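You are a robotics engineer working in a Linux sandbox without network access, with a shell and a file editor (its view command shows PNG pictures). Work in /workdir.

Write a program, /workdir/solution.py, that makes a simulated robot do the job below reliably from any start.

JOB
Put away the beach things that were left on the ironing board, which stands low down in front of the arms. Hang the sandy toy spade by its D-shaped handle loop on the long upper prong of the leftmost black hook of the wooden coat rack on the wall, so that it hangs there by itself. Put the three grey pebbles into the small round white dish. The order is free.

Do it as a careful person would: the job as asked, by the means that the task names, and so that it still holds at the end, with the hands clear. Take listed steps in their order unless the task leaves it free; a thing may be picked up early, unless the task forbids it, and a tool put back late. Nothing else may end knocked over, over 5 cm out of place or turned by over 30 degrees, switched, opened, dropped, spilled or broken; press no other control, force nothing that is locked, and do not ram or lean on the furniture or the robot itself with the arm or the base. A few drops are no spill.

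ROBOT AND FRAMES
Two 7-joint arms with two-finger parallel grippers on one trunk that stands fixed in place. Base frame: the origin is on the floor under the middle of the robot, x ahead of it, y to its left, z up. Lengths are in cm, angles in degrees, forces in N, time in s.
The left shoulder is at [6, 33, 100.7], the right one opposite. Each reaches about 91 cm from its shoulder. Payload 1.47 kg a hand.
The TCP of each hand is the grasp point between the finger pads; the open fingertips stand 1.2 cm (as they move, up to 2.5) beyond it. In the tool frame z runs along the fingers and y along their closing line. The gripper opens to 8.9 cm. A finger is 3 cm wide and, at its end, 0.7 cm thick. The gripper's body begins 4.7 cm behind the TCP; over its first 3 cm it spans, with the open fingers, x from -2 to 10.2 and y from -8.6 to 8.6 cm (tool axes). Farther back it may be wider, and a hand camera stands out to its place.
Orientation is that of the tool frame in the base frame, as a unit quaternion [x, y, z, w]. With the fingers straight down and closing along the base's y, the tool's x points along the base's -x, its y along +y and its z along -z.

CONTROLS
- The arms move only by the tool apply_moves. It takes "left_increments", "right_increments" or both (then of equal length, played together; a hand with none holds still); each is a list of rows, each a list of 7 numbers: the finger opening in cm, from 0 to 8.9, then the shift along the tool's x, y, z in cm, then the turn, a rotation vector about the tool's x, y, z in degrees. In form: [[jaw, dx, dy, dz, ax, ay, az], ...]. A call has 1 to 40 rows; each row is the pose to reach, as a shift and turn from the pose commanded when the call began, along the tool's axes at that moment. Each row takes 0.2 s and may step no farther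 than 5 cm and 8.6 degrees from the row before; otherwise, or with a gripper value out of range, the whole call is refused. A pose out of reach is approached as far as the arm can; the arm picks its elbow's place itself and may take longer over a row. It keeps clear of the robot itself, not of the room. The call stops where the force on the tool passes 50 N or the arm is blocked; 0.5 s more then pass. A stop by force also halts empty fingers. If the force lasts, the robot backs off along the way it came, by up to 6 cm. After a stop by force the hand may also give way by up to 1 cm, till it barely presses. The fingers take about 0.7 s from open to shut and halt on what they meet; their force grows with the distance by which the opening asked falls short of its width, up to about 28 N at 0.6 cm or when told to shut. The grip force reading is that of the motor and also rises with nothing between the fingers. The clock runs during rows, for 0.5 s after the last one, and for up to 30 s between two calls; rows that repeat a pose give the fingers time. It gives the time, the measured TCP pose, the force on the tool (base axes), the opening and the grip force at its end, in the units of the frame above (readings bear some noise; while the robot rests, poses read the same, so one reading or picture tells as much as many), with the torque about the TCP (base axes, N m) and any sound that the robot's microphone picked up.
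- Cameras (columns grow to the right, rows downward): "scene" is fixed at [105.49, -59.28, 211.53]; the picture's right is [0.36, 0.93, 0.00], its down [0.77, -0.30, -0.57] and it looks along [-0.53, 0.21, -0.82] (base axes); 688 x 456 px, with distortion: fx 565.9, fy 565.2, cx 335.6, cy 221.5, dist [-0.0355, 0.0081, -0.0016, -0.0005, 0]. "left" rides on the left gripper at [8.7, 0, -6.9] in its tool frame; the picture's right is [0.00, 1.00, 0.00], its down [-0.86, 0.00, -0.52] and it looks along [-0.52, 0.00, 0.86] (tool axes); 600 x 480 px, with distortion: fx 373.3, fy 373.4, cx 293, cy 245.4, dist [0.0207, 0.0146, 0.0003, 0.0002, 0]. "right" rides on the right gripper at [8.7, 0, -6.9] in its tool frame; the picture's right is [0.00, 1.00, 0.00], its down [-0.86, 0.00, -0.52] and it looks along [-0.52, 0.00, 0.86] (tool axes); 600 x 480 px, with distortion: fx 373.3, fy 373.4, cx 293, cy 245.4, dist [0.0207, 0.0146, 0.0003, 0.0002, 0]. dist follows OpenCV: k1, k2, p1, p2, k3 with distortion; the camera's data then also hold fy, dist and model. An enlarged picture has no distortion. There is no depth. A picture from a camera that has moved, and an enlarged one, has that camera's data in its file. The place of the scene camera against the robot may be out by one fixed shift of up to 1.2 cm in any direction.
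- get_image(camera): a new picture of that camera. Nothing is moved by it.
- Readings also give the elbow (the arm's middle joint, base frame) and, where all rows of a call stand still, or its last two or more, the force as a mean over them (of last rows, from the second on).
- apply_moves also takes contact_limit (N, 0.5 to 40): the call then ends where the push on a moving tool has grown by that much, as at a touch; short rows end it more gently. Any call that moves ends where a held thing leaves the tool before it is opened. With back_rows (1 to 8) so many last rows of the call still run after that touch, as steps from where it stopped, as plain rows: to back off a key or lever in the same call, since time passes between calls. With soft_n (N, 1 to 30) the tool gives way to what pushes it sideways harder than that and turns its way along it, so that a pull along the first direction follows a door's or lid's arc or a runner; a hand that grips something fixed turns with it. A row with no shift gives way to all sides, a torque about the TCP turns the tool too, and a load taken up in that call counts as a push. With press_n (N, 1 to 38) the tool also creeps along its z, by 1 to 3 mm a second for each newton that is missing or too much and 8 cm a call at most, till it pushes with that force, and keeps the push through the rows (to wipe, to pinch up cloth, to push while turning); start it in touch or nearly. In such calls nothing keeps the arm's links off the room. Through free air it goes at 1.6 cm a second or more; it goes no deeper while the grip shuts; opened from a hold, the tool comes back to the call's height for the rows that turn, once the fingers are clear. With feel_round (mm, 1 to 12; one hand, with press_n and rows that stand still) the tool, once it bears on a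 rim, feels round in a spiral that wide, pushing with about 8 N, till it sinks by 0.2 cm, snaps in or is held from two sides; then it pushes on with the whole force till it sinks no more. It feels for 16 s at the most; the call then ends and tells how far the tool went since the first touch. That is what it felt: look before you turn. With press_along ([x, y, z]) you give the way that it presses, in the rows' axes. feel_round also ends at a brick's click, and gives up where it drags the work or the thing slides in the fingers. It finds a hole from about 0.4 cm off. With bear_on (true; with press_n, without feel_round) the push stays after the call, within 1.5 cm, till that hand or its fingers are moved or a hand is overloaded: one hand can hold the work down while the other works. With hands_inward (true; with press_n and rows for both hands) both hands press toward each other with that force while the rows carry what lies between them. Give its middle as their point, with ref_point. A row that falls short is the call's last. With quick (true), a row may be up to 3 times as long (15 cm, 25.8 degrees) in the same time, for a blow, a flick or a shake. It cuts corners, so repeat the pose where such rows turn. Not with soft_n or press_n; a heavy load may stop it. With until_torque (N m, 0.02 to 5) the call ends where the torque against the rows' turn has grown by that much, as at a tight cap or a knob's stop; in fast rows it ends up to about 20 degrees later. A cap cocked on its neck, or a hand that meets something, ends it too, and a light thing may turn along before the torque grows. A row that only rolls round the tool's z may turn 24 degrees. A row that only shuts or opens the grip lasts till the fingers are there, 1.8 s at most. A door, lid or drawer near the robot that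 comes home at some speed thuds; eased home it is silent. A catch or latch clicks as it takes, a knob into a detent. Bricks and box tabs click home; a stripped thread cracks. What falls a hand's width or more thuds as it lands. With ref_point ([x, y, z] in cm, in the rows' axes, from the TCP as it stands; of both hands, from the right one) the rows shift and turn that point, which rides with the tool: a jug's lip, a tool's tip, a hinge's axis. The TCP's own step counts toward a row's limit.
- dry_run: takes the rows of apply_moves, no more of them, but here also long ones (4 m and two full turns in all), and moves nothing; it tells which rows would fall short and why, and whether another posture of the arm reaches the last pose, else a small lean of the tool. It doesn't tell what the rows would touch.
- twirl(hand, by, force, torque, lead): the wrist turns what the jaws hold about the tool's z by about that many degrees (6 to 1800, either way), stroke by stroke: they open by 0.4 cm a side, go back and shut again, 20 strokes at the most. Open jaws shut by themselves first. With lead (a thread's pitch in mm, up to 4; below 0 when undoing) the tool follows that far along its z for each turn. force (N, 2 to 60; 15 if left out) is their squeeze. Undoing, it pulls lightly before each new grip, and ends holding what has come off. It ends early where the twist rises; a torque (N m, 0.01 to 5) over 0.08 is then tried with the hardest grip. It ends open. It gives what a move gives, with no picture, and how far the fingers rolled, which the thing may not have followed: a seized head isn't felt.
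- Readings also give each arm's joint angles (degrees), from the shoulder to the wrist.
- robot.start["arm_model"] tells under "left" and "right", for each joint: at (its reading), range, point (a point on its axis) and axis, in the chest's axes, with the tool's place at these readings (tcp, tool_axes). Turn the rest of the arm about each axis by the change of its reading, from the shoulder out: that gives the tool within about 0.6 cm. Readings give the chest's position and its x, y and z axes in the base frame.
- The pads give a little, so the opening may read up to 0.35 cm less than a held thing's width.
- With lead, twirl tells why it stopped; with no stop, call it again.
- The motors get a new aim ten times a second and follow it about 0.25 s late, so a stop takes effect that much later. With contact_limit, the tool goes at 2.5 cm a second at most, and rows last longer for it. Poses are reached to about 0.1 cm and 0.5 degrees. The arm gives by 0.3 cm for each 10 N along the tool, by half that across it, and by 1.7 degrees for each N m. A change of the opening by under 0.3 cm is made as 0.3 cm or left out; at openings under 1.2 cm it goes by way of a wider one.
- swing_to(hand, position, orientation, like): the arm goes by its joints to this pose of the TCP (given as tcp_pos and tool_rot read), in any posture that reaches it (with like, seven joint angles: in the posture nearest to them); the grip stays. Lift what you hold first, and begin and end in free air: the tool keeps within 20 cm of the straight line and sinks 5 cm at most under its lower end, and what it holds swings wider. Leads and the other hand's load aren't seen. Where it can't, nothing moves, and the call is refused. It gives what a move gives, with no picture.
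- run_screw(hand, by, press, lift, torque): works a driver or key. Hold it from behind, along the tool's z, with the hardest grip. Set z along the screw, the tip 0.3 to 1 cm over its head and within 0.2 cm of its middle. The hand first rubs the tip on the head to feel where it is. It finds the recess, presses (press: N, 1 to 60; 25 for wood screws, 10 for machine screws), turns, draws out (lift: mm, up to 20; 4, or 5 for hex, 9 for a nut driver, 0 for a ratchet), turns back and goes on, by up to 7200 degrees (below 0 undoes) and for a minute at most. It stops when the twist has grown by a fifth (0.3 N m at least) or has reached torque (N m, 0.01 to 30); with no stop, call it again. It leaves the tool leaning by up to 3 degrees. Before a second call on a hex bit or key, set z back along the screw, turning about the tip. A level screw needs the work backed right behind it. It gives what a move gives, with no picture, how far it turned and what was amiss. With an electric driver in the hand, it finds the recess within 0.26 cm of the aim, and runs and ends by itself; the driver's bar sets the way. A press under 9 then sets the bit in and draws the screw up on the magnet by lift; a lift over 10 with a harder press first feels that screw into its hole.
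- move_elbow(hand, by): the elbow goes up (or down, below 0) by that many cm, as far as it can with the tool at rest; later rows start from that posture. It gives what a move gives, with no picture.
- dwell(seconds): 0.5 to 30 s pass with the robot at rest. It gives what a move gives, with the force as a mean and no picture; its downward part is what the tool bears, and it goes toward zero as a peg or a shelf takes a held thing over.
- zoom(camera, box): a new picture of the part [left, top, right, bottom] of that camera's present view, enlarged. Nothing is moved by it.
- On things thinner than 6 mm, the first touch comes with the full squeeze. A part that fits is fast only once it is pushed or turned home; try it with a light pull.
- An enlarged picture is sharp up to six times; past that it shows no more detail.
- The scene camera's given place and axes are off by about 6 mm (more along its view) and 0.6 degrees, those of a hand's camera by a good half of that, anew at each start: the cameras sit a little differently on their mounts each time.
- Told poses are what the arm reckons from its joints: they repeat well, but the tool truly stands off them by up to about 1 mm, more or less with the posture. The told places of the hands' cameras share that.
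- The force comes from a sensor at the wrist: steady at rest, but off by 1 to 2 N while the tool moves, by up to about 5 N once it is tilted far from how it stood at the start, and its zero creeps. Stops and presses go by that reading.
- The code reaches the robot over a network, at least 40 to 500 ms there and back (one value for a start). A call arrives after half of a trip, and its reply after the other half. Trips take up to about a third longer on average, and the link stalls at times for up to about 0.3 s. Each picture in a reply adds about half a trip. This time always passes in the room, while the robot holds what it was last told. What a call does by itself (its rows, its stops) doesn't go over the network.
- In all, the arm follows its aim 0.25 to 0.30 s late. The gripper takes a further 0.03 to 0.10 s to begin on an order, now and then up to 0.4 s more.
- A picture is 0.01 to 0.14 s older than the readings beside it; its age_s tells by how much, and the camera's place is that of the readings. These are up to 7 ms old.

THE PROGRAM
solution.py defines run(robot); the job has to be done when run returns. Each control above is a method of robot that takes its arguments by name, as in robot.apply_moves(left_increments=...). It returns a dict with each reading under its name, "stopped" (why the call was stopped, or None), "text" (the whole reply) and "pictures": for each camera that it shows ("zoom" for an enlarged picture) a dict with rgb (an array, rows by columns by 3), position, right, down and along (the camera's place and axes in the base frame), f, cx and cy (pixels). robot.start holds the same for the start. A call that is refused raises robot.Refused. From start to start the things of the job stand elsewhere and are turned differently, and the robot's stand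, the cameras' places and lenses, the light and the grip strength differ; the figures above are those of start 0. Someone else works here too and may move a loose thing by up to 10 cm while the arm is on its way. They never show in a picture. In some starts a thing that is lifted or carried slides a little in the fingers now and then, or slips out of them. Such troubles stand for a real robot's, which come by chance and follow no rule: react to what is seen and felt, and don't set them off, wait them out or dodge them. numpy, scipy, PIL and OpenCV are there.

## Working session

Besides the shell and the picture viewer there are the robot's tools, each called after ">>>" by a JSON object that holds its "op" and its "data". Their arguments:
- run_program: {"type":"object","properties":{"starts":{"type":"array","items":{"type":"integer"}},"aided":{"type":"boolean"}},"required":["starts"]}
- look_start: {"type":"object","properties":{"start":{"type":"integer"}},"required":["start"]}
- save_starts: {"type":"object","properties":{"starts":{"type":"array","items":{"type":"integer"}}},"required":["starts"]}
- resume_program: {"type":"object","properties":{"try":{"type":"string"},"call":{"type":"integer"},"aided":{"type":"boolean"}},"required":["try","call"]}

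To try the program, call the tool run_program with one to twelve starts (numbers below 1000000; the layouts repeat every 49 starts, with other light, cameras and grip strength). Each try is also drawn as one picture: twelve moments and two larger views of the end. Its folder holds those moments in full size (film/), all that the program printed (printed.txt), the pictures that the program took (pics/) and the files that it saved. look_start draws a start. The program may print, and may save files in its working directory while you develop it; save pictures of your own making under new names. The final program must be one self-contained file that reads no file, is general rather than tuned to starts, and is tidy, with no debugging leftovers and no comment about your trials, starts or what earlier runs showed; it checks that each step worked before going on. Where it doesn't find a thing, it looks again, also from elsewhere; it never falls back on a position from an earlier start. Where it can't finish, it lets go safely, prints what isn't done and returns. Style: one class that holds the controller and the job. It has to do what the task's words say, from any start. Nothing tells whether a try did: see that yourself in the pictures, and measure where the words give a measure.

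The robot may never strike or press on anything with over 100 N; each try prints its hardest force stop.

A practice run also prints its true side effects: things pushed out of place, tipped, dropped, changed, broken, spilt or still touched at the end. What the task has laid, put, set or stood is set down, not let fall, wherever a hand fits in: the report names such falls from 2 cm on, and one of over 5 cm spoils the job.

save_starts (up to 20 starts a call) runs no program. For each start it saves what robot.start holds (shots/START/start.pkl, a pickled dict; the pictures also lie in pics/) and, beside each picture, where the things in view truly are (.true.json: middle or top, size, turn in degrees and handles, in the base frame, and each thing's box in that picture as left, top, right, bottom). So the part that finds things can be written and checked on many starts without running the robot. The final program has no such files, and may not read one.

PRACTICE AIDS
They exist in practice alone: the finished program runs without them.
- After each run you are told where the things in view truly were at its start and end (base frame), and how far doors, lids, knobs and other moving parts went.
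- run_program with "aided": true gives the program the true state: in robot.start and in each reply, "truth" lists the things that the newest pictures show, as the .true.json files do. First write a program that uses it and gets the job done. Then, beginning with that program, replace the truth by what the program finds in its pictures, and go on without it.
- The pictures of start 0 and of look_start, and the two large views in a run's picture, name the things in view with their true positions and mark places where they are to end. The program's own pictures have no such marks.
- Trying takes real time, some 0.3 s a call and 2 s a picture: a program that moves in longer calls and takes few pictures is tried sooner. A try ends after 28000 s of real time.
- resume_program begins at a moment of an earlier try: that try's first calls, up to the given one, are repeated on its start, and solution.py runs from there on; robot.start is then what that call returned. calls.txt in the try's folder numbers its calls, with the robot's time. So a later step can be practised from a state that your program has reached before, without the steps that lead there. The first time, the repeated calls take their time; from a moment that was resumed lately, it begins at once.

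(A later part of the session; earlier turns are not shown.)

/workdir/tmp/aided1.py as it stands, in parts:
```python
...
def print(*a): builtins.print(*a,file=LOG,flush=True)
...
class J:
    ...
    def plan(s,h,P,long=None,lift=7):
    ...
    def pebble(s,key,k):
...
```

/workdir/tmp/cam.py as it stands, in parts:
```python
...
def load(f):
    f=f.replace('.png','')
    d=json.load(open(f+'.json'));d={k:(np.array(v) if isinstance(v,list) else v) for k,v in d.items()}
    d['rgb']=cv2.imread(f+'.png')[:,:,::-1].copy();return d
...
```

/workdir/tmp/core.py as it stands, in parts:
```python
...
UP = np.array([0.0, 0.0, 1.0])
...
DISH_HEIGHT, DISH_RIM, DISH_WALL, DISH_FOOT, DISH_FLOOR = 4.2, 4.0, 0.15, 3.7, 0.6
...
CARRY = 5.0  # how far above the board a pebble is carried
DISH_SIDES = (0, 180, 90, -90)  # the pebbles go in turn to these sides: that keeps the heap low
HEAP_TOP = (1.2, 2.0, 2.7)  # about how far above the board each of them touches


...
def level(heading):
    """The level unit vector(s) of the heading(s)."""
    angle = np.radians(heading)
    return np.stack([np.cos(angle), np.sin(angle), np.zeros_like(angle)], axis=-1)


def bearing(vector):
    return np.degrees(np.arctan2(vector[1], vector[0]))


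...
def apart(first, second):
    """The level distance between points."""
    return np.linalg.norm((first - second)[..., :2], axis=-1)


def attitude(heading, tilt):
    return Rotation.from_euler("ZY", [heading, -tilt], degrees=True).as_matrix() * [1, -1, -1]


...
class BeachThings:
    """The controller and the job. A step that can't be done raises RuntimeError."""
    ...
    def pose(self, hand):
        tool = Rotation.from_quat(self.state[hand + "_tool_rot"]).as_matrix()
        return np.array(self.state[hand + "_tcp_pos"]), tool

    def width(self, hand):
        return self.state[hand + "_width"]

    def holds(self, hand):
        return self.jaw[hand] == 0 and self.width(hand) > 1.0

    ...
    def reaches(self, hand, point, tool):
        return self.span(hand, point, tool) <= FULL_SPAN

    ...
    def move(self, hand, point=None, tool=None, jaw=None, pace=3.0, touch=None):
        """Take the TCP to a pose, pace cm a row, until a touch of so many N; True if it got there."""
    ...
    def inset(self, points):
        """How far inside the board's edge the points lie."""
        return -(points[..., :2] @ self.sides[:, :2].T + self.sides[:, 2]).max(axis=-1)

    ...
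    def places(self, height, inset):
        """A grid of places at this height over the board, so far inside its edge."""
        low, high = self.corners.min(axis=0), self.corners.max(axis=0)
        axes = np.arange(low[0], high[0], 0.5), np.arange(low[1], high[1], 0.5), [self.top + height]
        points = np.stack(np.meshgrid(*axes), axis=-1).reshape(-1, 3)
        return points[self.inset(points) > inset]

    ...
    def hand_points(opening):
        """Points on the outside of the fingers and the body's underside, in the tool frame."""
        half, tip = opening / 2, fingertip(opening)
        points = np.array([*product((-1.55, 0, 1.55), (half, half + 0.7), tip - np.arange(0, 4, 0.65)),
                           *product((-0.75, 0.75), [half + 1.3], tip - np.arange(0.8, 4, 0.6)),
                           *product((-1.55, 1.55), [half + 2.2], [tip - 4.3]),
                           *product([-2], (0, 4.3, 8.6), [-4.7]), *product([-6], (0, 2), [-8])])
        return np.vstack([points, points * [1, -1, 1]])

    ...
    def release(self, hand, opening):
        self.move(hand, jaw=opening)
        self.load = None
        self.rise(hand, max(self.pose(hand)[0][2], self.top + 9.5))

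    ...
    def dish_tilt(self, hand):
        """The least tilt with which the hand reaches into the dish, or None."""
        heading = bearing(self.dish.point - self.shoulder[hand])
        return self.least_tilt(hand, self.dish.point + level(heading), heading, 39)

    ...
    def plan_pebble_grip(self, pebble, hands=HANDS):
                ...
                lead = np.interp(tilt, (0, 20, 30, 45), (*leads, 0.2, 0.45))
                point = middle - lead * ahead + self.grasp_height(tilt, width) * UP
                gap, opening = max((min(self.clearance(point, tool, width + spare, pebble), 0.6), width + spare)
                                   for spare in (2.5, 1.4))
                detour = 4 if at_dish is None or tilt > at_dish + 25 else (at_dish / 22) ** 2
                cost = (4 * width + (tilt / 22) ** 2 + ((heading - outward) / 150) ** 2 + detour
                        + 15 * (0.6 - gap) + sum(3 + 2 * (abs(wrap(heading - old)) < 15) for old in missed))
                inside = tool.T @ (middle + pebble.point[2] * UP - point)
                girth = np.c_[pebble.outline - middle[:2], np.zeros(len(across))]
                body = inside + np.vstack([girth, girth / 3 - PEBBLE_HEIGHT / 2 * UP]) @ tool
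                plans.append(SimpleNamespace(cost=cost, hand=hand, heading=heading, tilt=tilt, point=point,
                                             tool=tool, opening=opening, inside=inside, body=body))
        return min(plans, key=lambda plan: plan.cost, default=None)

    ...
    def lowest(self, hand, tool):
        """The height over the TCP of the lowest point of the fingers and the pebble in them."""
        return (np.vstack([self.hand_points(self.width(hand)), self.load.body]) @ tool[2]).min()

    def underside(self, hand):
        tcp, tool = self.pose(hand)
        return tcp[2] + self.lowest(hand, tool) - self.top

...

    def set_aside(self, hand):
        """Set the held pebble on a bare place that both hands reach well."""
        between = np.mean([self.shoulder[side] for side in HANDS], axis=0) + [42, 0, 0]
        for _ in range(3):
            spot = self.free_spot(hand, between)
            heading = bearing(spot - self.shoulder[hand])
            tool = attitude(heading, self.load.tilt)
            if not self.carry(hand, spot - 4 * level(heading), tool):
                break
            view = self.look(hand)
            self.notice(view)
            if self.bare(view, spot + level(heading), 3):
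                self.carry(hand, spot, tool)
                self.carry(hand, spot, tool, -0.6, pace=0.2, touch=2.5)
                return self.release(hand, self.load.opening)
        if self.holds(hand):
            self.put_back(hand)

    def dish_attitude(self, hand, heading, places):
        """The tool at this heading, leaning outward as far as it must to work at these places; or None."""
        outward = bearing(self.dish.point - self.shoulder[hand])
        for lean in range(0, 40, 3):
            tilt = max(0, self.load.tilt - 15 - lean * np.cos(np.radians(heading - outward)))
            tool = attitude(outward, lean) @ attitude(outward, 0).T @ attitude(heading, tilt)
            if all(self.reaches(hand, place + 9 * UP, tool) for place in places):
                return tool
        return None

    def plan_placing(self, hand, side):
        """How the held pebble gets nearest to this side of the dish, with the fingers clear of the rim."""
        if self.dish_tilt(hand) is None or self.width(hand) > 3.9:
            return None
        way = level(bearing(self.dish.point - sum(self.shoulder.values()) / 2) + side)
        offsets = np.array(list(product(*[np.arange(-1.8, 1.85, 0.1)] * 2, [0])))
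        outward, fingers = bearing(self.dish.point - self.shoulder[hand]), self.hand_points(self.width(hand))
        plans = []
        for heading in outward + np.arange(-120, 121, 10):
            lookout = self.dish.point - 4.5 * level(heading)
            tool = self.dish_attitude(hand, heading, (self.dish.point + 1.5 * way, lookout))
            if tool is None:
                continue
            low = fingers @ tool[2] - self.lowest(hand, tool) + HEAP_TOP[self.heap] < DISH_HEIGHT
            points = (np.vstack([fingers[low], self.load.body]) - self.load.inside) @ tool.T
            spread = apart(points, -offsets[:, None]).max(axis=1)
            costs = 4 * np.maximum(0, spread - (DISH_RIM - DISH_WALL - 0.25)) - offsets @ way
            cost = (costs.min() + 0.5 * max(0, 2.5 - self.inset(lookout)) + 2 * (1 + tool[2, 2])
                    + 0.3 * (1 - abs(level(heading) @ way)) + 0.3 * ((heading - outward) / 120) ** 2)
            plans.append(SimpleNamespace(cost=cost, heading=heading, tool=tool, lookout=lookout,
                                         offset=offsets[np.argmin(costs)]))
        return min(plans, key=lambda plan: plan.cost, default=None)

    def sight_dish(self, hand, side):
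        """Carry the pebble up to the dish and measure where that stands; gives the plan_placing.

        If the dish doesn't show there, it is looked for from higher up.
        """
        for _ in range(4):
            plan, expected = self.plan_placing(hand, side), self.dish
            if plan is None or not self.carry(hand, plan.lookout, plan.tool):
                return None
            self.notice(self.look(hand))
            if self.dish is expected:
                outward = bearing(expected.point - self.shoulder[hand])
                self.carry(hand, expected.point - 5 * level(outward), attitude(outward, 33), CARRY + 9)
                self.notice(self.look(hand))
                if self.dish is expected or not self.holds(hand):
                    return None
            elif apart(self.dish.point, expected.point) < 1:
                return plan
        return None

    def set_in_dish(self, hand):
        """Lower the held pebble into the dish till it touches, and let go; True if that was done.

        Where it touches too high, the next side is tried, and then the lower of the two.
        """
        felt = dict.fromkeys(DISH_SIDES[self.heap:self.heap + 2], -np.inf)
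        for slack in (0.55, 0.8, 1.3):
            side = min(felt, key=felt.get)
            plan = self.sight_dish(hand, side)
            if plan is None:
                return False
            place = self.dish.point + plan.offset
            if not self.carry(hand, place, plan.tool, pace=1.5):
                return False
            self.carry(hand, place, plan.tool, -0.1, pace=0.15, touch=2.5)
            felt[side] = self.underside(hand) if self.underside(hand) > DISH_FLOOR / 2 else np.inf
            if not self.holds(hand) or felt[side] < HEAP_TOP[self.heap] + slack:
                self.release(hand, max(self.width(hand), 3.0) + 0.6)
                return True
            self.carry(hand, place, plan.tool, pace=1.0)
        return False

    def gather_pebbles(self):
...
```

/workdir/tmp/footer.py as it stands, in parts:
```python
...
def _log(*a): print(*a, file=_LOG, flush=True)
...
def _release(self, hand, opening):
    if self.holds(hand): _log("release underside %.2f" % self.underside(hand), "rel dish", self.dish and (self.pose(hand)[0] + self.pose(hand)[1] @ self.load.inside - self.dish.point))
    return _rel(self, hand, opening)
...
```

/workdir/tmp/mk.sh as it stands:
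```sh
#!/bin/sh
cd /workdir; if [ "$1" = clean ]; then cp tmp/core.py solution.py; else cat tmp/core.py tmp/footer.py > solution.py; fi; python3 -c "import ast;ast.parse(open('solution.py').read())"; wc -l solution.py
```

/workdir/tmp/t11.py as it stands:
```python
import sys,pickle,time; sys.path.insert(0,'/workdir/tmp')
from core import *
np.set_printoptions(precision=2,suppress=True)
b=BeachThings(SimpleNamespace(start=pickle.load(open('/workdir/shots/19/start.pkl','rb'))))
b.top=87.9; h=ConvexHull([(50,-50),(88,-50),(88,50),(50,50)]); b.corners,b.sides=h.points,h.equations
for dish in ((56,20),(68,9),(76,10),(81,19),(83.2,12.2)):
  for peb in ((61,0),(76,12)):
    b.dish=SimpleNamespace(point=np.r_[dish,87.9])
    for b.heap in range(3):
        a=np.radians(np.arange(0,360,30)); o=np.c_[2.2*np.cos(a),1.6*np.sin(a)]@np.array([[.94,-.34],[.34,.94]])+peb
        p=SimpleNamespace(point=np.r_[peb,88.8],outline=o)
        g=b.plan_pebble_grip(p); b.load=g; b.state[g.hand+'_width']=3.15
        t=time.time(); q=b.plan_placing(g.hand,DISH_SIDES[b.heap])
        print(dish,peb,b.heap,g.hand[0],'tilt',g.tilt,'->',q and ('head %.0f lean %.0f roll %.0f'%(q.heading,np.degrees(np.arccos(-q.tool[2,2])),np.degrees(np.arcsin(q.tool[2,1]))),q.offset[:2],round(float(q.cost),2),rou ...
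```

View /workdir/tmp/o.png

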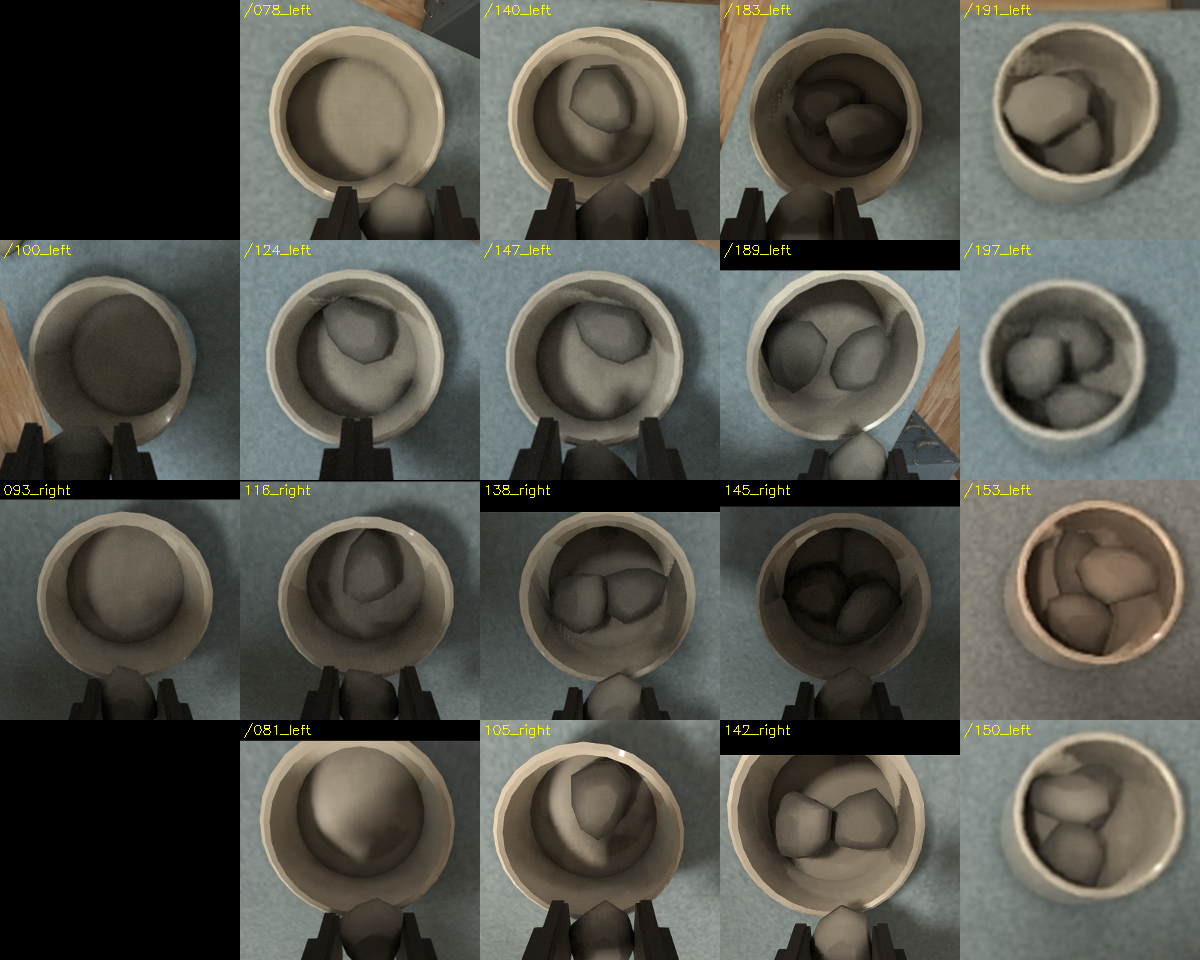

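```bash
cd /workdir && python3 - <<'E'
s=open('tmp/core.py').read()
def rep(a,b,n=1):
    global s
    assert s.count(a)==n,(a,s.count(a)); s=s.replace(a,b)
rep('''DISH_SIDES = (0, 180, 90, -90)  # the pebbles go in turn to these sides: that keeps the heap low
HEAP_TOP = (1.2, 2.0, 2.7)  # about how far above the board each of them touches
''','''# To keep the heap low, the pebbles go in turn to these sides of the dish, the outer end dipped.
DISH_SIDES, DIPS = (0, 180, 90, -90), (0, 12, 28)
TOUCH_HEIGHTS = (2.3, 2.9, 3.5)  # about where the middle of each then is, over the board
''')
rep('''*product([-2], (0, 4.3, 8.6), [-4.7]), *product([-6], (0, 2), [-8])])''','''*product((-2, 10.2), (0, 4.3, 8.6), [-4.7]), *product([-6], (0, 2), [-8])])''')
rep('''                girth = np.c_[pebble.outline - middle[:2], np.zeros(len(across))]
''','''                girth = 1.1 * np.c_[pebble.outline - middle[:2], np.zeros(len(across))]
''')
a=s.index('    def underside(self'); b=s.index('    def set_aside(self')
s=s[:a]+'''    def held_pebble(self, hand):
        """The held pebble's middle, and how far its underside is above the board."""
        tcp, tool = self.pose(hand)
        return tcp + tool @ self.load.inside, tcp[2] + self.lowest(hand, tool) - self.top

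    def carry(self, hand, point, tool, height=CARRY, **how):
        """Take the held pebble over this place, its underside so high above the board."""
        over = np.r_[(point - tool @ self.load.inside)[:2], self.top + height - self.lowest(hand, tool)]
        return self.move(hand, over, tool, **how) and self.holds(hand)

'''+s[b:]
a=s.index('    def dish_attitude(self'); b=s.index('    def sight_dish(self')
s=s[:a]+'''    def lean_out(self, hand, tool, places):
        """The tool leant outward as far as it must be to work at these places, or None."""
        axis = -level(bearing(places[0] - self.shoulder[hand]) + 90)
        for leant in Rotation.from_rotvec(np.arange(0, 40, 3)[:, None] * axis, degrees=True).as_matrix() @ tool:
            if all(self.reaches(hand, place + 9 * UP, leant) for place in places):
                return leant
        return None

    def plan_placing(self, hand, side):
        """How the held pebble gets nearest to this side of the dish, with the fingers clear of the rim."""
        if self.dish_tilt(hand) is None or self.width(hand) > 3.9:
            return None
        way = level(bearing(self.dish.point - sum(self.shoulder.values()) / 2) + side)
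        offsets = np.array([out * way + aside * np.cross(UP, way) for out in np.arange(-0.3, 1.85, 0.1)
                            for aside in np.arange(-0.6, 0.65, 0.15)])
        outward, fingers = bearing(self.dish.point - self.shoulder[hand]), self.hand_points(self.width(hand))
        plans = []
        for turn, tilt in product(range(-120, 121, 10), range(-10, 41, 10)):
            ahead = level(outward + turn)
            lookout = self.dish.point - 4.5 * ahead
            tool = self.lean_out(hand, attitude(outward + turn, tilt), (self.dish.point + 1.5 * way, lookout))
            if tool is None:
                continue
            low = (fingers - self.load.inside) @ tool[2] + TOUCH_HEIGHTS[self.heap] < DISH_HEIGHT + 0.3
            points = (np.vstack([fingers[low], self.load.body]) - self.load.inside) @ tool.T
            spread = apart(points, -offsets[:, None]).max(axis=1)
            costs = 4 * np.maximum(0, spread - (DISH_RIM - DISH_WALL - 0.25)) - offsets @ way
            dip = np.degrees(np.arcsin(tool @ self.load.tool[2] @ way))
            cost = (costs.min() + ((dip - DIPS[self.heap]) / 30) ** 2 + 2 * (1 + tool[2, 2])
                    + 0.3 * (1 - abs(ahead @ way) + (turn / 120) ** 2) + 0.5 * max(0, 2.5 - self.inset(lookout)))
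            plans.append(SimpleNamespace(cost=cost, tool=tool, lookout=lookout, offset=offsets[np.argmin(costs)]))
        return min(plans, key=lambda plan: plan.cost, default=None)

'''+s[b:]
rep('''            if not self.carry(hand, place, plan.tool, pace=1.5):
                return False
            self.carry(hand, place, plan.tool, -0.1, pace=0.15, touch=2.5)
            felt[side] = self.underside(hand) if self.underside(hand) > DISH_FLOOR / 2 else np.inf
            if not self.holds(hand) or felt[side] < HEAP_TOP[self.heap] + slack:
                self.release(hand, max(self.width(hand), 3.0) + 0.6)
                return True
            self.carry(hand, place, plan.tool, pace=1.0)
        return False
''','''            if self.carry(hand, place, plan.tool, pace=1.5):
                self.carry(hand, place, plan.tool, -0.1, pace=0.15, touch=2.5)
            middle, underside = self.held_pebble(hand)
            felt[side] = middle[2] - self.top if underside > DISH_FLOOR / 2 else np.inf
            if felt[side] < TOUCH_HEIGHTS[self.heap] + slack and self.holds(hand):
                self.release(hand, self.width(hand) + 0.6)
                return True
            if not self.carry(hand, place, plan.tool, pace=1.0):
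                # One that slips out over the dish lands in it, or else shows on the board again.
                return not self.holds(hand) and apart(middle, self.dish.point) < DISH_RIM
        return False
''')
rep('''        if self.dish_tilt(hand) is None or self.width(hand) > 3.9:''','''        if self.dish_tilt(hand) is None or not 1.5 < self.width(hand) < 3.9:''')
open('tmp/core.py','w').write(s)
f=open('tmp/footer.py').read()
f=f.replace('% self.underside(hand)','% (self.held_pebble(hand)[0][2] - self.top if hasattr(self.load, "body") else 0)')
f+='''
_pp = BeachThings.plan_placing
def _plan_placing(self, hand, side):
    t = time.process_time(); q = _pp(self, hand, side)
    if q:
        way = level(bearing(self.dish.point - sum(self.shoulder.values()) / 2) + side)
        _log("plan_placing heap %d side %d head %.0f lean %.0f roll %.0f dip %.0f out %.2f cost %.2f %.1fcpu" % (self.heap, side, bearing(q.tool[:, 0]), np.degrees(np.arccos(-q.tool[2, 2])), np.degrees(np.arcsin(q.tool[2, 1])), np.degrees(np.arcsin(q.tool @ self.load.tool[2] @ way)), q.offset @ way, q.cost, time.process_time() - t))
    return q
BeachThings.plan_placing = _plan_placing
'''
open('tmp/footer.py','w').write(f)
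t=open('tmp/t11.py').read()
t=t[:t.index("        print(dish")]+'''        way=level(bearing(b.dish.point-sum(b.shoulder.values())/2)+DISH_SIDES[b.heap])
        print(dish,peb,b.heap,g.hand[0],'tilt',g.tilt,'->',q and 'head %.0f lean %.0f roll %.0f dip %.0f out %.1f cost %.2f low %.2f'%(bearing(q.tool[:,0]),np.degrees(np.arccos(-q.tool[2,2])),np.degrees(np.arcsin(q.tool[2,1])),np.degrees(np.arcsin(q.tool@g.tool[2]@way)),q.offset@way,q.cost,b.lowest(g.hand,q.tool)-(q.tool@g.inside)[2]),'%.2fs'%(time.time()-t))
'''
t=t.replace("((61,0),(76,12))","((61,0),(80,28))")
open('tmp/t11.py','w').write(t)
E
python3 tmp/t11.py
```

```text
(56, 20) (61, 0) 0 l tilt 0 -> head 45 lean 0 roll 0 dip 0 out 1.2 cost -1.10 low -0.90 0.44s
(56, 20) (61, 0) 1 l tilt 0 -> head 35 lean 10 roll 0 dip 10 out 1.3 cost -1.10 low -1.02 0.34s
(56, 20) (61, 0) 2 l tilt 0 -> head 95 lean 10 roll -0 dip 10 out 1.2 cost -0.53 low -1.02 0.27s
(56, 20) (80, 28) 0 l tilt 15 -> head -135 lean 10 roll 0 dip -5 out 1.1 cost -0.69 low -0.97 0.33s
(56, 20) (80, 28) 1 l tilt 15 -> head 35 lean 20 roll 0 dip 5 out 1.2 cost -0.84 low -0.97 0.28s
(56, 20) (80, 28) 2 l tilt 15 -> head 85 lean 10 roll 0 dip 22 out 0.7 cost -0.39 low -1.15 0.13s
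(68, 9) (61, 0) 0 l tilt 0 -> head 9 lean 3 roll 1 dip -3 out 1.2 cost -1.17 low -0.94 0.26s
(68, 9) (61, 0) 1 l tilt 0 -> head -1 lean 10 roll 0 dip 10 out 1.2 cost -1.15 low -1.02 0.16s
(68, 9) (61, 0) 2 l tilt 0 -> head 79 lean 10 roll 0 dip 9 out 1.2 cost -0.56 low -1.02 0.15s
(68, 9) (80, 28) 0 l tilt 15 -> head -1 lean 10 roll 0 dip 5 out 0.8 cost -0.73 low -0.97 0.19s
(68, 9) (80, 28) 1 l tilt 15 -> head -1 lean 20 roll 0 dip 5 out 1.2 cost -1.01 low -0.97 0.16s
(68, 9) (80, 28) 2 l tilt 15 -> head 99 lean 10 roll 0 dip 25 out 0.8 cost -0.46 low -1.15 0.13s
(76, 10) (61, 0) 0 l tilt 6 -> head 2 lean 18 roll 9 dip -8 out 1.2 cost -1.02 low -1.33 0.25s
(76, 10) (61, 0) 1 l tilt 6 -> head 2 lean 13 roll 1 dip 7 out 1.2 cost -1.11 low -0.98 0.17s
(76, 10) (61, 0) 2 l tilt 6 -> head 79 lean 19 roll 15 dip 22 out 1.0 cost -0.59 low -1.41 0.14s
(76, 10) (80, 28) 0 l tilt 15 -> head 2 lean 18 roll 9 dip 1 out 0.9 cost -0.70 low -1.13 0.20s
(76, 10) (80, 28) 1 l tilt 15 -> head 2 lean 20 roll 0 dip 5 out 1.2 cost -1.01 low -0.97 0.16s
(76, 10) (80, 28) 2 l tilt 15 -> head -92 lean 24 roll -9 dip 9 out 1.1 cost -0.41 low -1.25 0.13s
(81, 19) (61, 0) 0 l tilt 12 -> head 11 lean 24 roll 10 dip -8 out 1.0 cost -0.75 low -1.36 0.22s
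(81, 19) (61, 0) 1 l tilt 12 -> head 9 lean 20 roll 0 dip 8 out 1.2 cost -1.05 low -1.00 0.15s
(81, 19) (61, 0) 2 l tilt 12 -> head -74 lean 26 roll -8 dip 12 out 1.0 cost -0.43 low -1.32 0.14s
(81, 19) (80, 28) 0 l tilt 15 -> head 11 lean 24 roll 10 dip -5 out 0.9 cost -0.66 low -1.29 0.21s
(81, 19) (80, 28) 1 l tilt 15 -> head 9 lean 20 roll 0 dip 5 out 1.2 cost -1.02 low -0.97 0.16s
(81, 19) (80, 28) 2 l tilt 15 -> head -74 lean 26 roll -8 dip 9 out 1.1 cost -0.41 low -1.25 0.14s
(83.2, 12.2) (61, 0) 0 l tilt 18 -> head -3 lean 33 roll 5 dip -13 out 0.8 cost -0.25 low -1.19 0.21s
(83.2, 12.2) (61, 0) 1 l tilt 18 -> head -4 lean 25 roll 3 dip 6 out 1.2 cost -0.94 low -0.99 0.15s
(83.2, 12.2) (61, 0) 2 l tilt 18 -> head -59 lean 30 roll -8 dip 6 out 1.2 cost -0.35 low -1.25 0.13s
(83.2, 12.2) (80, 28) 0 l tilt 18 -> head -3 lean 33 roll 5 dip -13 out 0.8 cost -0.25 low -1.19 0.21s
(83.2, 12.2) (80, 28) 1 l tilt 18 -> head -4 lean 26 roll 6 dip 6 out 1.3 cost -0.98 low -1.10 0.16s
(83.2, 12.2) (80, 28) 2 l tilt 18 -> head -59 lean 30 roll -8 dip 6 out 1.2 cost -0.26 low -1.25 0.13s
```

```bash
cd /workdir && tmp/mk.sh && cat > tmp/pl.sh <<'E'
#!/bin/sh
# last placing plan before each release
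for d in "$@"; do echo $d; awk '/^plan_placing/{p=$0} /^release underside/{if(p!="")print "  " substr(p,14) " -> " $3; p=""}' $d/log.txt; done
E
chmod +x tmp/pl.sh
```

```text
1162 solution.py
```

>>> {"op": "run_program", "data": {"starts": [29,25,26,28,30,31,32,33,34,35]}}

```text
start 29: the program ran to its end; ended at 389 s after 186 calls; force stops 0; side effects: none; picture: runs/020_start29/film.png
truly, at the start (base frame, cm): sand spade middle [60.0, -1.5, 88.7], turned 0.0 degrees; left coat rack hook top [40.0, -59.5, 161.8], turned 180.0 degrees; beach pebble middle [86.2, -10.8, 88.8], turned 63.0 degrees; ramekin middle [81.6, 8.9, 90.0], turned -167.0 degrees; beach pebble middle [78.5, 23.7, 88.8], turned -115.0 degrees; beach pebble middle [84.7, -21.0, 88.8], turned -85.0 degrees; right key safe code wheel middle [53.6, -58.3, 128.5], turned to 0.0 degrees (shut 0.0, open 324.0); key safe door middle [58.0, -58.4, 120.2], turned to -0.0 degrees (shut 0.0, open 95.0); middle key safe code wheel middle [58.0, -58.3, 128.5], turned to 0.0 degrees (shut 0.0, open 324.0); left key safe code wheel middle [62.4, -58.3, 128.5], turned to 0.0 degrees (shut 0.0, open 324.0)
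truly, at the end (base frame, cm): sand spade middle [40.1, -53.5, 148.1], turned -3.0 degrees; left coat rack hook top [40.0, -59.5, 161.8], turned 180.0 degrees; beach pebble middle [82.7, 8.2, 91.1], turned 97.0 degrees; ramekin middle [81.4, 8.6, 90.0], turned -171.0 degrees; beach pebble middle [82.3, 8.1, 89.4], turned -163.0 degrees; beach pebble middle [80.4, 10.1, 89.8], turned 43.0 degrees; right key safe code wheel middle [53.6, -58.3, 128.5], turned to 0.0 degrees (shut 0.0, open 324.0); key safe door middle [58.0, -58.4, 120.2], turned to -0.0 degrees (shut 0.0, open 95.0); middle key safe code wheel middle [58.0, -58.3, 128.5], turned to 0.0 degrees (shut 0.0, open 324.0); left key safe code wheel middle [62.4, -58.3, 128.5], turned to 0.0 degrees (shut 0.0, open 324.0)
truly, parts that move: right key safe code wheel turns from 0 (shut) to 324 (open) degrees: 0 at the start, 0 to 0 on the way, 0 at the end; key safe door turns from 0 (shut) to 95 (open) degrees: -0 at the start, -0 to -0 on the way, -0 at the end; middle key safe code wheel turns from 0 (shut) to 324 (open) degrees: 0 at the start, 0 to 0 on the way, 0 at the end; left key safe code wheel turns from 0 (shut) to 324 (open) degrees: 0 at the start, 0 to 0 on the way, 0 at the end
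The spade hangs on the leftmost hook and the pebbles are in the dish.

start 25: the program ran to its end; ended at 251 s after 118 calls; force stops 0; side effects: none; picture: runs/020_start25/film.png
truly, at the start (base frame, cm): sand spade middle [60.0, -6.5, 88.7], turned 0.0 degrees; left coat rack hook top [40.0, -64.5, 161.8], turned 180.0 degrees; beach pebble middle [68.9, -17.5, 88.8], turned -132.0 degrees; ramekin middle [78.4, -6.5, 90.0], turned -114.0 degrees; beach pebble middle [69.2, 15.0, 88.8], turned -166.0 degrees; beach pebble middle [75.2, -23.9, 88.8], turned 96.0 degrees; right key safe code wheel middle [53.6, -63.3, 128.5], turned to 0.0 degrees (shut 0.0, open 324.0); key safe door middle [58.0, -63.4, 120.2], turned to -0.0 degrees (shut 0.0, open 95.0); middle key safe code wheel middle [58.0, -63.3, 128.5], turned to 0.0 degrees (shut 0.0, open 324.0); left key safe code wheel middle [62.4, -63.3, 128.5], turned to 0.0 degrees (shut 0.0, open 324.0)
truly, at the end (base frame, cm): sand spade middle [39.9, -58.4, 148.1], turned 1.0 degrees; left coat rack hook top [40.0, -64.5, 161.8], turned 180.0 degrees; beach pebble middle [76.4, -7.3, 89.9], turned 150.0 degrees; ramekin middle [78.2, -6.4, 90.0], turned -112.0 degrees; beach pebble middle [78.7, -4.5, 90.5], turned -111.0 degrees; beach pebble middle [79.5, -6.2, 89.4], turned 25.0 degrees; right key safe code wheel middle [53.6, -63.3, 128.5], turned to 0.0 degrees (shut 0.0, open 324.0); middle key safe code wheel middle [58.0, -63.3, 128.5], turned to 0.0 degrees (shut 0.0, open 324.0); key safe door middle [58.0, -63.4, 120.2], turned to -0.0 degrees (shut 0.0, open 95.0); left key safe code wheel middle [62.4, -63.3, 128.5], turned to 0.0 degrees (shut 0.0, open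 324.0)
truly, parts that move: right key safe code wheel turns from 0 (shut) to 324 (open) degrees: 0 at the start, 0 to 0 on the way, 0 at the end; key safe door turns from 0 (shut) to 95 (open) degrees: -0 at the start, -0 to -0 on the way, -0 at the end; middle key safe code wheel turns from 0 (shut) to 324 (open) degrees: 0 at the start, 0 to 0 on the way, 0 at the end; left key safe code wheel turns from 0 (shut) to 324 (open) degrees: 0 at the start, 0 to 0 on the way, 0 at the end
The spade hangs on the leftmost hook and the pebbles are in the dish.

start 26: the program ran to its end; ended at 306 s after 145 calls; force stops 0; side effects: none; picture: runs/020_start26/film.png
truly, at the start (base frame, cm): sand spade middle [55.0, -1.5, 88.7], turned 0.0 degrees; left coat rack hook top [35.0, -59.5, 161.8], turned 180.0 degrees; beach pebble middle [75.0, 6.0, 88.8], turned 49.0 degrees; ramekin middle [74.5, 21.8, 90.0], turned 150.0 degrees; beach pebble middle [64.3, 17.3, 88.8], turned -101.0 degrees; beach pebble middle [76.9, -9.8, 88.8], turned -112.0 degrees; right key safe code wheel middle [48.6, -58.3, 128.5], turned to 0.0 degrees (shut 0.0, open 324.0); key safe door middle [53.0, -58.4, 120.2], turned to -0.0 degrees (shut 0.0, open 95.0); middle key safe code wheel middle [53.0, -58.3, 128.5], turned to 0.0 degrees (shut 0.0, open 324.0); left key safe code wheel middle [57.4, -58.3, 128.5], turned to 0.0 degrees (shut 0.0, open 324.0)
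truly, at the end (base frame, cm): sand spade middle [35.1, -53.3, 148.1], turned -1.0 degrees; left coat rack hook top [35.0, -59.5, 161.8], turned 180.0 degrees; beach pebble middle [72.7, 21.9, 89.7], turned 45.0 degrees; ramekin middle [74.4, 21.8, 90.0], turned 148.0 degrees; beach pebble middle [76.0, 21.8, 89.4], turned -160.0 degrees; beach pebble middle [75.2, 20.2, 90.4], turned 124.0 degrees; right key safe code wheel middle [48.6, -58.3, 128.5], turned to 0.0 degrees (shut 0.0, open 324.0); middle key safe code wheel middle [53.0, -58.3, 128.5], turned to 0.0 degrees (shut 0.0, open 324.0); key safe door middle [53.0, -58.4, 120.2], turned to -0.0 degrees (shut 0.0, open 95.0); left key safe code wheel middle [57.4, -58.3, 128.5], turned to 0.0 degrees (shut 0.0, open 324.0)
truly, parts that move: right key safe code wheel turns from 0 (shut) to 324 (open) degrees: 0 at the start, 0 to 0 on the way, 0 at the end; key safe door turns from 0 (shut) to 95 (open) degrees: -0 at the start, -0 to -0 on the way, -0 at the end; middle key safe code wheel turns from 0 (shut) to 324 (open) degrees: 0 at the start, 0 to 0 on the way, 0 at the end; left key safe code wheel turns from 0 (shut) to 324 (open) degrees: 0 at the start, 0 to 0 on the way, 0 at the end
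The spade hangs on the leftmost hook and the pebbles are in the dish.

start 28: the program ran to its end; ended at 301 s after 150 calls; force stops 0; side effects: none; picture: runs/020_start28/film.png
truly, at the start (base frame, cm): sand spade middle [55.0, -6.5, 88.7], turned 0.0 degrees; left coat rack hook top [35.0, -64.5, 161.8], turned 180.0 degrees; beach pebble middle [64.1, -18.5, 88.8], turned -124.0 degrees; ramekin middle [80.1, -4.8, 90.0], turned -158.0 degrees; beach pebble middle [81.3, 11.1, 88.8], turned -92.0 degrees; beach pebble middle [81.8, -19.1, 88.8], turned 22.0 degrees; right key safe code wheel middle [48.6, -63.3, 128.5], turned to 0.0 degrees (shut 0.0, open 324.0); key safe door middle [53.0, -63.4, 120.2], turned to -0.0 degrees (shut 0.0, open 95.0); middle key safe code wheel middle [53.0, -63.3, 128.5], turned to 0.0 degrees (shut 0.0, open 324.0); left key safe code wheel middle [57.4, -63.3, 128.5], turned to 0.0 degrees (shut 0.0, open 324.0)
truly, at the end (base frame, cm): sand spade middle [35.1, -58.4, 148.1], turned -3.0 degrees; left coat rack hook top [35.0, -64.5, 161.8], turned 180.0 degrees; beach pebble middle [81.0, -4.7, 89.4], turned 177.0 degrees; ramekin middle [79.9, -4.7, 90.0], turned -156.0 degrees; beach pebble middle [80.7, -3.2, 90.7], turned -103.0 degrees; beach pebble middle [78.3, -6.0, 90.0], turned -13.0 degrees; right key safe code wheel middle [48.6, -63.3, 128.5], turned to 0.0 degrees (shut 0.0, open 324.0); middle key safe code wheel middle [53.0, -63.3, 128.5], turned to 0.0 degrees (shut 0.0, open 324.0); key safe door middle [53.0, -63.4, 120.2], turned to -0.0 degrees (shut 0.0, open 95.0); left key safe code wheel middle [57.4, -63.3, 128.5], turned to 0.0 degrees (shut 0.0,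 open 324.0)
truly, parts that move: right key safe code wheel turns from 0 (shut) to 324 (open) degrees: 0 at the start, 0 to 0 on the way, 0 at the end; key safe door turns from 0 (shut) to 95 (open) degrees: -0 at the start, -0 to -0 on the way, -0 at the end; middle key safe code wheel turns from 0 (shut) to 324 (open) degrees: 0 at the start, 0 to 0 on the way, 0 at the end; left key safe code wheel turns from 0 (shut) to 324 (open) degrees: 0 at the start, 0 to 0 on the way, 0 at the end
The spade hangs on the leftmost hook and the pebbles are in the dish.

start 30: the program ran to its end; ended at 287 s after 147 calls; force stops 0; side effects: none; picture: runs/020_start30/film.png
truly, at the start (base frame, cm): sand spade middle [55.0, -1.5, 88.7], turned 0.0 degrees; left coat rack hook top [35.0, -59.5, 161.8], turned 180.0 degrees; beach pebble middle [66.1, -5.8, 88.8], turned -38.0 degrees; ramekin middle [77.2, 3.7, 90.0], turned 57.0 degrees; beach pebble middle [73.8, 25.1, 88.8], turned 9.0 degrees; beach pebble middle [74.9, -16.6, 88.8], turned 86.0 degrees; key safe door middle [53.0, -58.4, 120.2], turned to -0.0 degrees (shut 0.0, open 95.0); middle key safe code wheel middle [53.0, -58.3, 128.5], turned to 0.0 degrees (shut 0.0, open 324.0); left key safe code wheel middle [57.4, -58.3, 128.5], turned to 0.0 degrees (shut 0.0, open 324.0)
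truly, at the end (base frame, cm): sand spade middle [35.0, -53.4, 148.1], turned -2.0 degrees; left coat rack hook top [35.0, -59.5, 161.8], turned 180.0 degrees; beach pebble middle [77.5, 2.1, 92.0], turned 80.0 degrees; ramekin middle [77.2, 3.7, 90.0], turned 59.0 degrees; beach pebble middle [78.3, 3.6, 89.4], turned 0.0 degrees; beach pebble middle [75.6, 4.4, 90.3], turned 39.0 degrees; key safe door middle [53.0, -58.4, 120.2], turned to -0.0 degrees (shut 0.0, open 95.0); middle key safe code wheel middle [53.0, -58.3, 128.5], turned to 0.0 degrees (shut 0.0, open 324.0); left key safe code wheel middle [57.4, -58.3, 128.5], turned to 0.0 degrees (shut 0.0, open 324.0)
truly, parts that move: key safe door turns from 0 (shut) to 95 (open) degrees: -0 at the start, -0 to -0 on the way, -0 at the end; middle key safe code wheel turns from 0 (shut) to 324 (open) degrees: 0 at the start, 0 to 0 on the way, 0 at the end; left key safe code wheel turns from 0 (shut) to 324 (open) degrees: 0 at the start, 0 to 0 on the way, 0 at the end; right key safe code wheel turns from 0 (shut) to 324 (open) degrees: 0 at the start, 0 to 0 on the way, 0 at the end
The spade hangs on the leftmost hook and the pebbles are in the dish.

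start 31: the program ran to its end; ended at 250 s after 119 calls; force stops 0; side effects: none; picture: runs/020_start31/film.png
truly, at the start (base frame, cm): sand spade middle [55.0, -1.5, 88.7], turned 0.0 degrees; left coat rack hook top [35.0, -59.5, 161.8], turned 180.0 degrees; beach pebble middle [77.5, -17.3, 88.8], turned 150.0 degrees; ramekin middle [72.0, -7.4, 90.0], turned 129.0 degrees; beach pebble middle [74.3, 14.3, 88.8], turned -140.0 degrees; beach pebble middle [70.0, -18.8, 88.8], turned -21.0 degrees; right key safe code wheel middle [48.6, -58.3, 128.5], turned to 0.0 degrees (shut 0.0, open 324.0); key safe door middle [53.0, -58.4, 120.2], turned to -0.0 degrees (shut 0.0, open 95.0); middle key safe code wheel middle [53.0, -58.3, 128.5], turned to 0.0 degrees (shut 0.0, open 324.0); left key safe code wheel middle [57.4, -58.3, 128.5], turned to 0.0 degrees (shut 0.0, open 324.0)
truly, at the end (base frame, cm): sand spade middle [34.9, -53.2, 148.1], turned 0.0 degrees; left coat rack hook top [35.0, -59.5, 161.8], turned 180.0 degrees; beach pebble middle [70.3, -8.5, 89.9], turned 139.0 degrees; ramekin middle [72.2, -7.7, 90.0], turned 127.0 degrees; beach pebble middle [71.3, -5.9, 90.4], turned 59.0 degrees; beach pebble middle [73.6, -7.9, 89.4], turned 17.0 degrees; right key safe code wheel middle [48.6, -58.3, 128.5], turned to 0.0 degrees (shut 0.0, open 324.0); key safe door middle [53.0, -58.4, 120.2], turned to -0.0 degrees (shut 0.0, open 95.0); middle key safe code wheel middle [53.0, -58.3, 128.5], turned to 0.0 degrees (shut 0.0, open 324.0); left key safe code wheel middle [57.4, -58.3, 128.5], turned to 0.0 degrees (shut 0.0, open 324.0)
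truly, parts that move: right key safe code wheel turns from 0 (shut) to 324 (open) degrees: 0 at the start, 0 to 0 on the way, 0 at the end; key safe door turns from 0 (shut) to 95 (open) degrees: -0 at the start, -0 to -0 on the way, -0 at the end; middle key safe code wheel turns from 0 (shut) to 324 (open) degrees: 0 at the start, 0 to 0 on the way, 0 at the end; left key safe code wheel turns from 0 (shut) to 324 (open) degrees: 0 at the start, 0 to 0 on the way, 0 at the end
The spade hangs on the leftmost hook and the pebbles are in the dish.

start 32: the program ran to its end; ended at 329 s after 156 calls; force stops 0; side effects: none; picture: runs/020_start32/film.png
truly, at the start (base frame, cm): sand spade middle [60.0, -1.5, 88.7], turned 0.0 degrees; left coat rack hook top [40.0, -59.5, 161.8], turned 180.0 degrees; beach pebble middle [84.3, -7.6, 88.8], turned -84.0 degrees; ramekin middle [73.6, 4.0, 90.0], turned -90.0 degrees; beach pebble middle [80.3, 20.8, 88.8], turned 8.0 degrees; beach pebble middle [80.8, -17.4, 88.8], turned -79.0 degrees; right key safe code wheel middle [53.6, -58.3, 128.5], turned to 0.0 degrees (shut 0.0, open 324.0); key safe door middle [58.0, -58.4, 120.2], turned to -0.0 degrees (shut 0.0, open 95.0); middle key safe code wheel middle [58.0, -58.3, 128.5], turned to 0.0 degrees (shut 0.0, open 324.0); left key safe code wheel middle [62.4, -58.3, 128.5], turned to 0.0 degrees (shut 0.0, open 324.0)
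truly, at the end (base frame, cm): sand spade middle [40.1, -53.2, 148.1], turned -4.0 degrees; left coat rack hook top [40.0, -59.5, 161.8], turned 180.0 degrees; beach pebble middle [73.9, 5.9, 90.4], turned 47.0 degrees; ramekin middle [73.6, 3.9, 90.0], turned -89.0 degrees; beach pebble middle [74.7, 4.0, 89.4], turned 11.0 degrees; beach pebble middle [71.4, 3.6, 89.8], turned -97.0 degrees; right key safe code wheel middle [53.6, -58.3, 128.5], turned to 0.0 degrees (shut 0.0, open 324.0); key safe door middle [58.0, -58.4, 120.2], turned to -0.0 degrees (shut 0.0, open 95.0); middle key safe code wheel middle [58.0, -58.3, 128.5], turned to 0.0 degrees (shut 0.0, open 324.0); left key safe code wheel middle [62.4, -58.3, 128.5], turned to 0.0 degrees (shut 0.0, open 324.0)
truly, parts that move: right key safe code wheel turns from 0 (shut) to 324 (open) degrees: 0 at the start, 0 to 0 on the way, 0 at the end; key safe door turns from 0 (shut) to 95 (open) degrees: -0 at the start, -0 to -0 on the way, -0 at the end; middle key safe code wheel turns from 0 (shut) to 324 (open) degrees: 0 at the start, 0 to 0 on the way, 0 at the end; left key safe code wheel turns from 0 (shut) to 324 (open) degrees: 0 at the start, 0 to 0 on the way, 0 at the end
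The spade hangs on the leftmost hook and the pebbles are in the dish.

start 33: the program ran to its end; ended at 291 s after 133 calls; force stops 0; side effects: none; picture: runs/020_start33/film.png
truly, at the start (base frame, cm): sand spade middle [40.0, -16.5, 88.7], turned 0.0 degrees; left coat rack hook top [20.0, -74.5, 161.8], turned 180.0 degrees; beach pebble middle [65.6, -11.1, 88.8], turned -25.0 degrees; ramekin middle [53.5, -12.1, 90.0], turned -175.0 degrees; beach pebble middle [59.4, 9.1, 88.8], turned -177.0 degrees; beach pebble middle [63.6, -25.8, 88.8], turned -28.0 degrees; right key safe code wheel middle [33.6, -73.3, 128.5], turned to 0.0 degrees (shut 0.0, open 324.0); key safe door middle [38.0, -73.4, 120.2], turned to -0.0 degrees (shut 0.0, open 95.0); middle key safe code wheel middle [38.0, -73.3, 128.5], turned to 0.0 degrees (shut 0.0, open 324.0); left key safe code wheel middle [42.4, -73.3, 128.5], turned to 0.0 degrees (shut 0.0, open 324.0)
truly, at the end (base frame, cm): sand spade middle [19.8, -68.2, 148.1], turned 1.0 degrees; left coat rack hook top [20.0, -74.5, 161.8], turned 180.0 degrees; beach pebble middle [52.1, -11.1, 90.2], turned -41.0 degrees; ramekin middle [53.5, -12.1, 90.0], turned -175.0 degrees; beach pebble middle [54.9, -10.0, 90.6], turned -80.0 degrees; beach pebble middle [54.9, -12.4, 89.4], turned 4.0 degrees; right key safe code wheel middle [33.6, -73.3, 128.5], turned to 0.0 degrees (shut 0.0, open 324.0); middle key safe code wheel middle [38.0, -73.3, 128.5], turned to 0.0 degrees (shut 0.0, open 324.0); key safe door middle [38.0, -73.4, 120.2], turned to -0.0 degrees (shut 0.0, open 95.0); left key safe code wheel middle [42.4, -73.3, 128.5], turned to 0.0 degrees (shut 0.0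, open 324.0)
truly, parts that move: right key safe code wheel turns from 0 (shut) to 324 (open) degrees: 0 at the start, 0 to 0 on the way, 0 at the end; key safe door turns from 0 (shut) to 95 (open) degrees: -0 at the start, -0 to -0 on the way, -0 at the end; middle key safe code wheel turns from 0 (shut) to 324 (open) degrees: 0 at the start, 0 to 0 on the way, 0 at the end; left key safe code wheel turns from 0 (shut) to 324 (open) degrees: 0 at the start, 0 to 0 on the way, 0 at the end
The spade hangs on the leftmost hook and the pebbles are in the dish.

start 34: the program ran to its end; ended at 267 s after 108 calls; force stops 0; side effects: none; picture: runs/020_start34/film.png
truly, at the start (base frame, cm): sand spade middle [60.0, -1.5, 88.7], turned 0.0 degrees; left coat rack hook top [40.0, -59.5, 161.8], turned 180.0 degrees; beach pebble middle [69.1, -19.7, 88.8], turned 87.0 degrees; ramekin middle [79.9, 3.6, 90.0], turned -7.0 degrees; beach pebble middle [80.4, -8.4, 88.8], turned -43.0 degrees; beach pebble middle [73.6, -5.8, 88.8], turned -171.0 degrees; right key safe code wheel middle [53.6, -58.3, 128.5], turned to 0.0 degrees (shut 0.0, open 324.0); key safe door middle [58.0, -58.4, 120.2], turned to -0.0 degrees (shut 0.0, open 95.0); middle key safe code wheel middle [58.0, -58.3, 128.5], turned to 0.0 degrees (shut 0.0, open 324.0); left key safe code wheel middle [62.4, -58.3, 128.5], turned to 0.0 degrees (shut 0.0, open 324.0)
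truly, at the end (base frame, cm): sand spade middle [40.0, -53.3, 148.1], turned -1.0 degrees; left coat rack hook top [40.0, -59.5, 161.8], turned 180.0 degrees; beach pebble middle [81.1, 3.9, 89.4], turned -173.0 degrees; ramekin middle [79.9, 3.3, 90.0], turned -6.0 degrees; beach pebble middle [78.2, 2.8, 92.0], turned 45.0 degrees; beach pebble middle [78.1, 2.9, 90.1], turned -144.0 degrees; right key safe code wheel middle [53.6, -58.3, 128.5], turned to 0.0 degrees (shut 0.0, open 324.0); key safe door middle [58.0, -58.4, 120.2], turned to -0.0 degrees (shut 0.0, open 95.0); middle key safe code wheel middle [58.0, -58.3, 128.5], turned to 0.0 degrees (shut 0.0, open 324.0); left key safe code wheel middle [62.4, -58.3, 128.5], turned to 0.0 degrees (shut 0.0, open 324.0)
truly, parts that move: right key safe code wheel turns from 0 (shut) to 324 (open) degrees: 0 at the start, 0 to 0 on the way, 0 at the end; key safe door turns from 0 (shut) to 95 (open) degrees: -0 at the start, -0 to -0 on the way, -0 at the end; middle key safe code wheel turns from 0 (shut) to 324 (open) degrees: 0 at the start, 0 to 0 on the way, 0 at the end; left key safe code wheel turns from 0 (shut) to 324 (open) degrees: 0 at the start, 0 to 0 on the way, 0 at the end
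The spade hangs on the leftmost hook and the pebbles are in the dish.

start 35: the program ran to its end; ended at 256 s after 121 calls; force stops 0; side effects: none; picture: runs/020_start35/film.png
truly, at the start (base frame, cm): sand spade middle [50.0, -1.5, 88.7], turned 0.0 degrees; left coat rack hook top [30.0, -59.5, 161.8], turned 180.0 degrees; beach pebble middle [75.7, -10.2, 88.8], turned 18.0 degrees; ramekin middle [66.3, -4.1, 90.0], turned 92.0 degrees; beach pebble middle [64.0, 7.5, 88.8], turned 91.0 degrees; beach pebble middle [75.4, -19.7, 88.8], turned 69.0 degrees; right key safe code wheel middle [43.6, -58.3, 128.5], turned to 0.0 degrees (shut 0.0, open 324.0); key safe door middle [48.0, -58.4, 120.2], turned to -0.0 degrees (shut 0.0, open 95.0); middle key safe code wheel middle [48.0, -58.3, 128.5], turned to 0.0 degrees (shut 0.0, open 324.0); left key safe code wheel middle [52.4, -58.3, 128.5], turned to 0.0 degrees (shut 0.0, open 324.0)
truly, at the end (base frame, cm): sand spade middle [30.0, -53.4, 148.1], turned 0.0 degrees; left coat rack hook top [30.0, -59.5, 161.8], turned 180.0 degrees; beach pebble middle [66.2, -2.2, 90.8], turned 73.0 degrees; ramekin middle [66.3, -4.0, 90.0], turned 93.0 degrees; beach pebble middle [67.5, -3.6, 89.4], turned 16.0 degrees; beach pebble middle [64.9, -5.0, 90.0], turned 1.0 degrees; right key safe code wheel middle [43.6, -58.3, 128.5], turned to 0.0 degrees (shut 0.0, open 324.0); key safe door middle [48.0, -58.4, 120.2], turned to -0.0 degrees (shut 0.0, open 95.0); middle key safe code wheel middle [48.0, -58.3, 128.5], turned to 0.0 degrees (shut 0.0, open 324.0); left key safe code wheel middle [52.4, -58.3, 128.5], turned to 0.0 degrees (shut 0.0, open 324.0)
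truly, parts that move: right key safe code wheel turns from 0 (shut) to 324 (open) degrees: 0 at the start, 0 to 0 on the way, 0 at the end; key safe door turns from 0 (shut) to 95 (open) degrees: -0 at the start, -0 to -0 on the way, -0 at the end; middle key safe code wheel turns from 0 (shut) to 324 (open) degrees: 0 at the start, 0 to 0 on the way, 0 at the end; left key safe code wheel turns from 0 (shut) to 324 (open) degrees: 0 at the start, 0 to 0 on the way, 0 at the end; fuse box oven breaker turns from -28 (shut) to 28 (open) degrees: 28 at the start, 28 to 28 on the way, 28 at the end
The spade hangs on the leftmost hook and the pebbles are in the dish.
```

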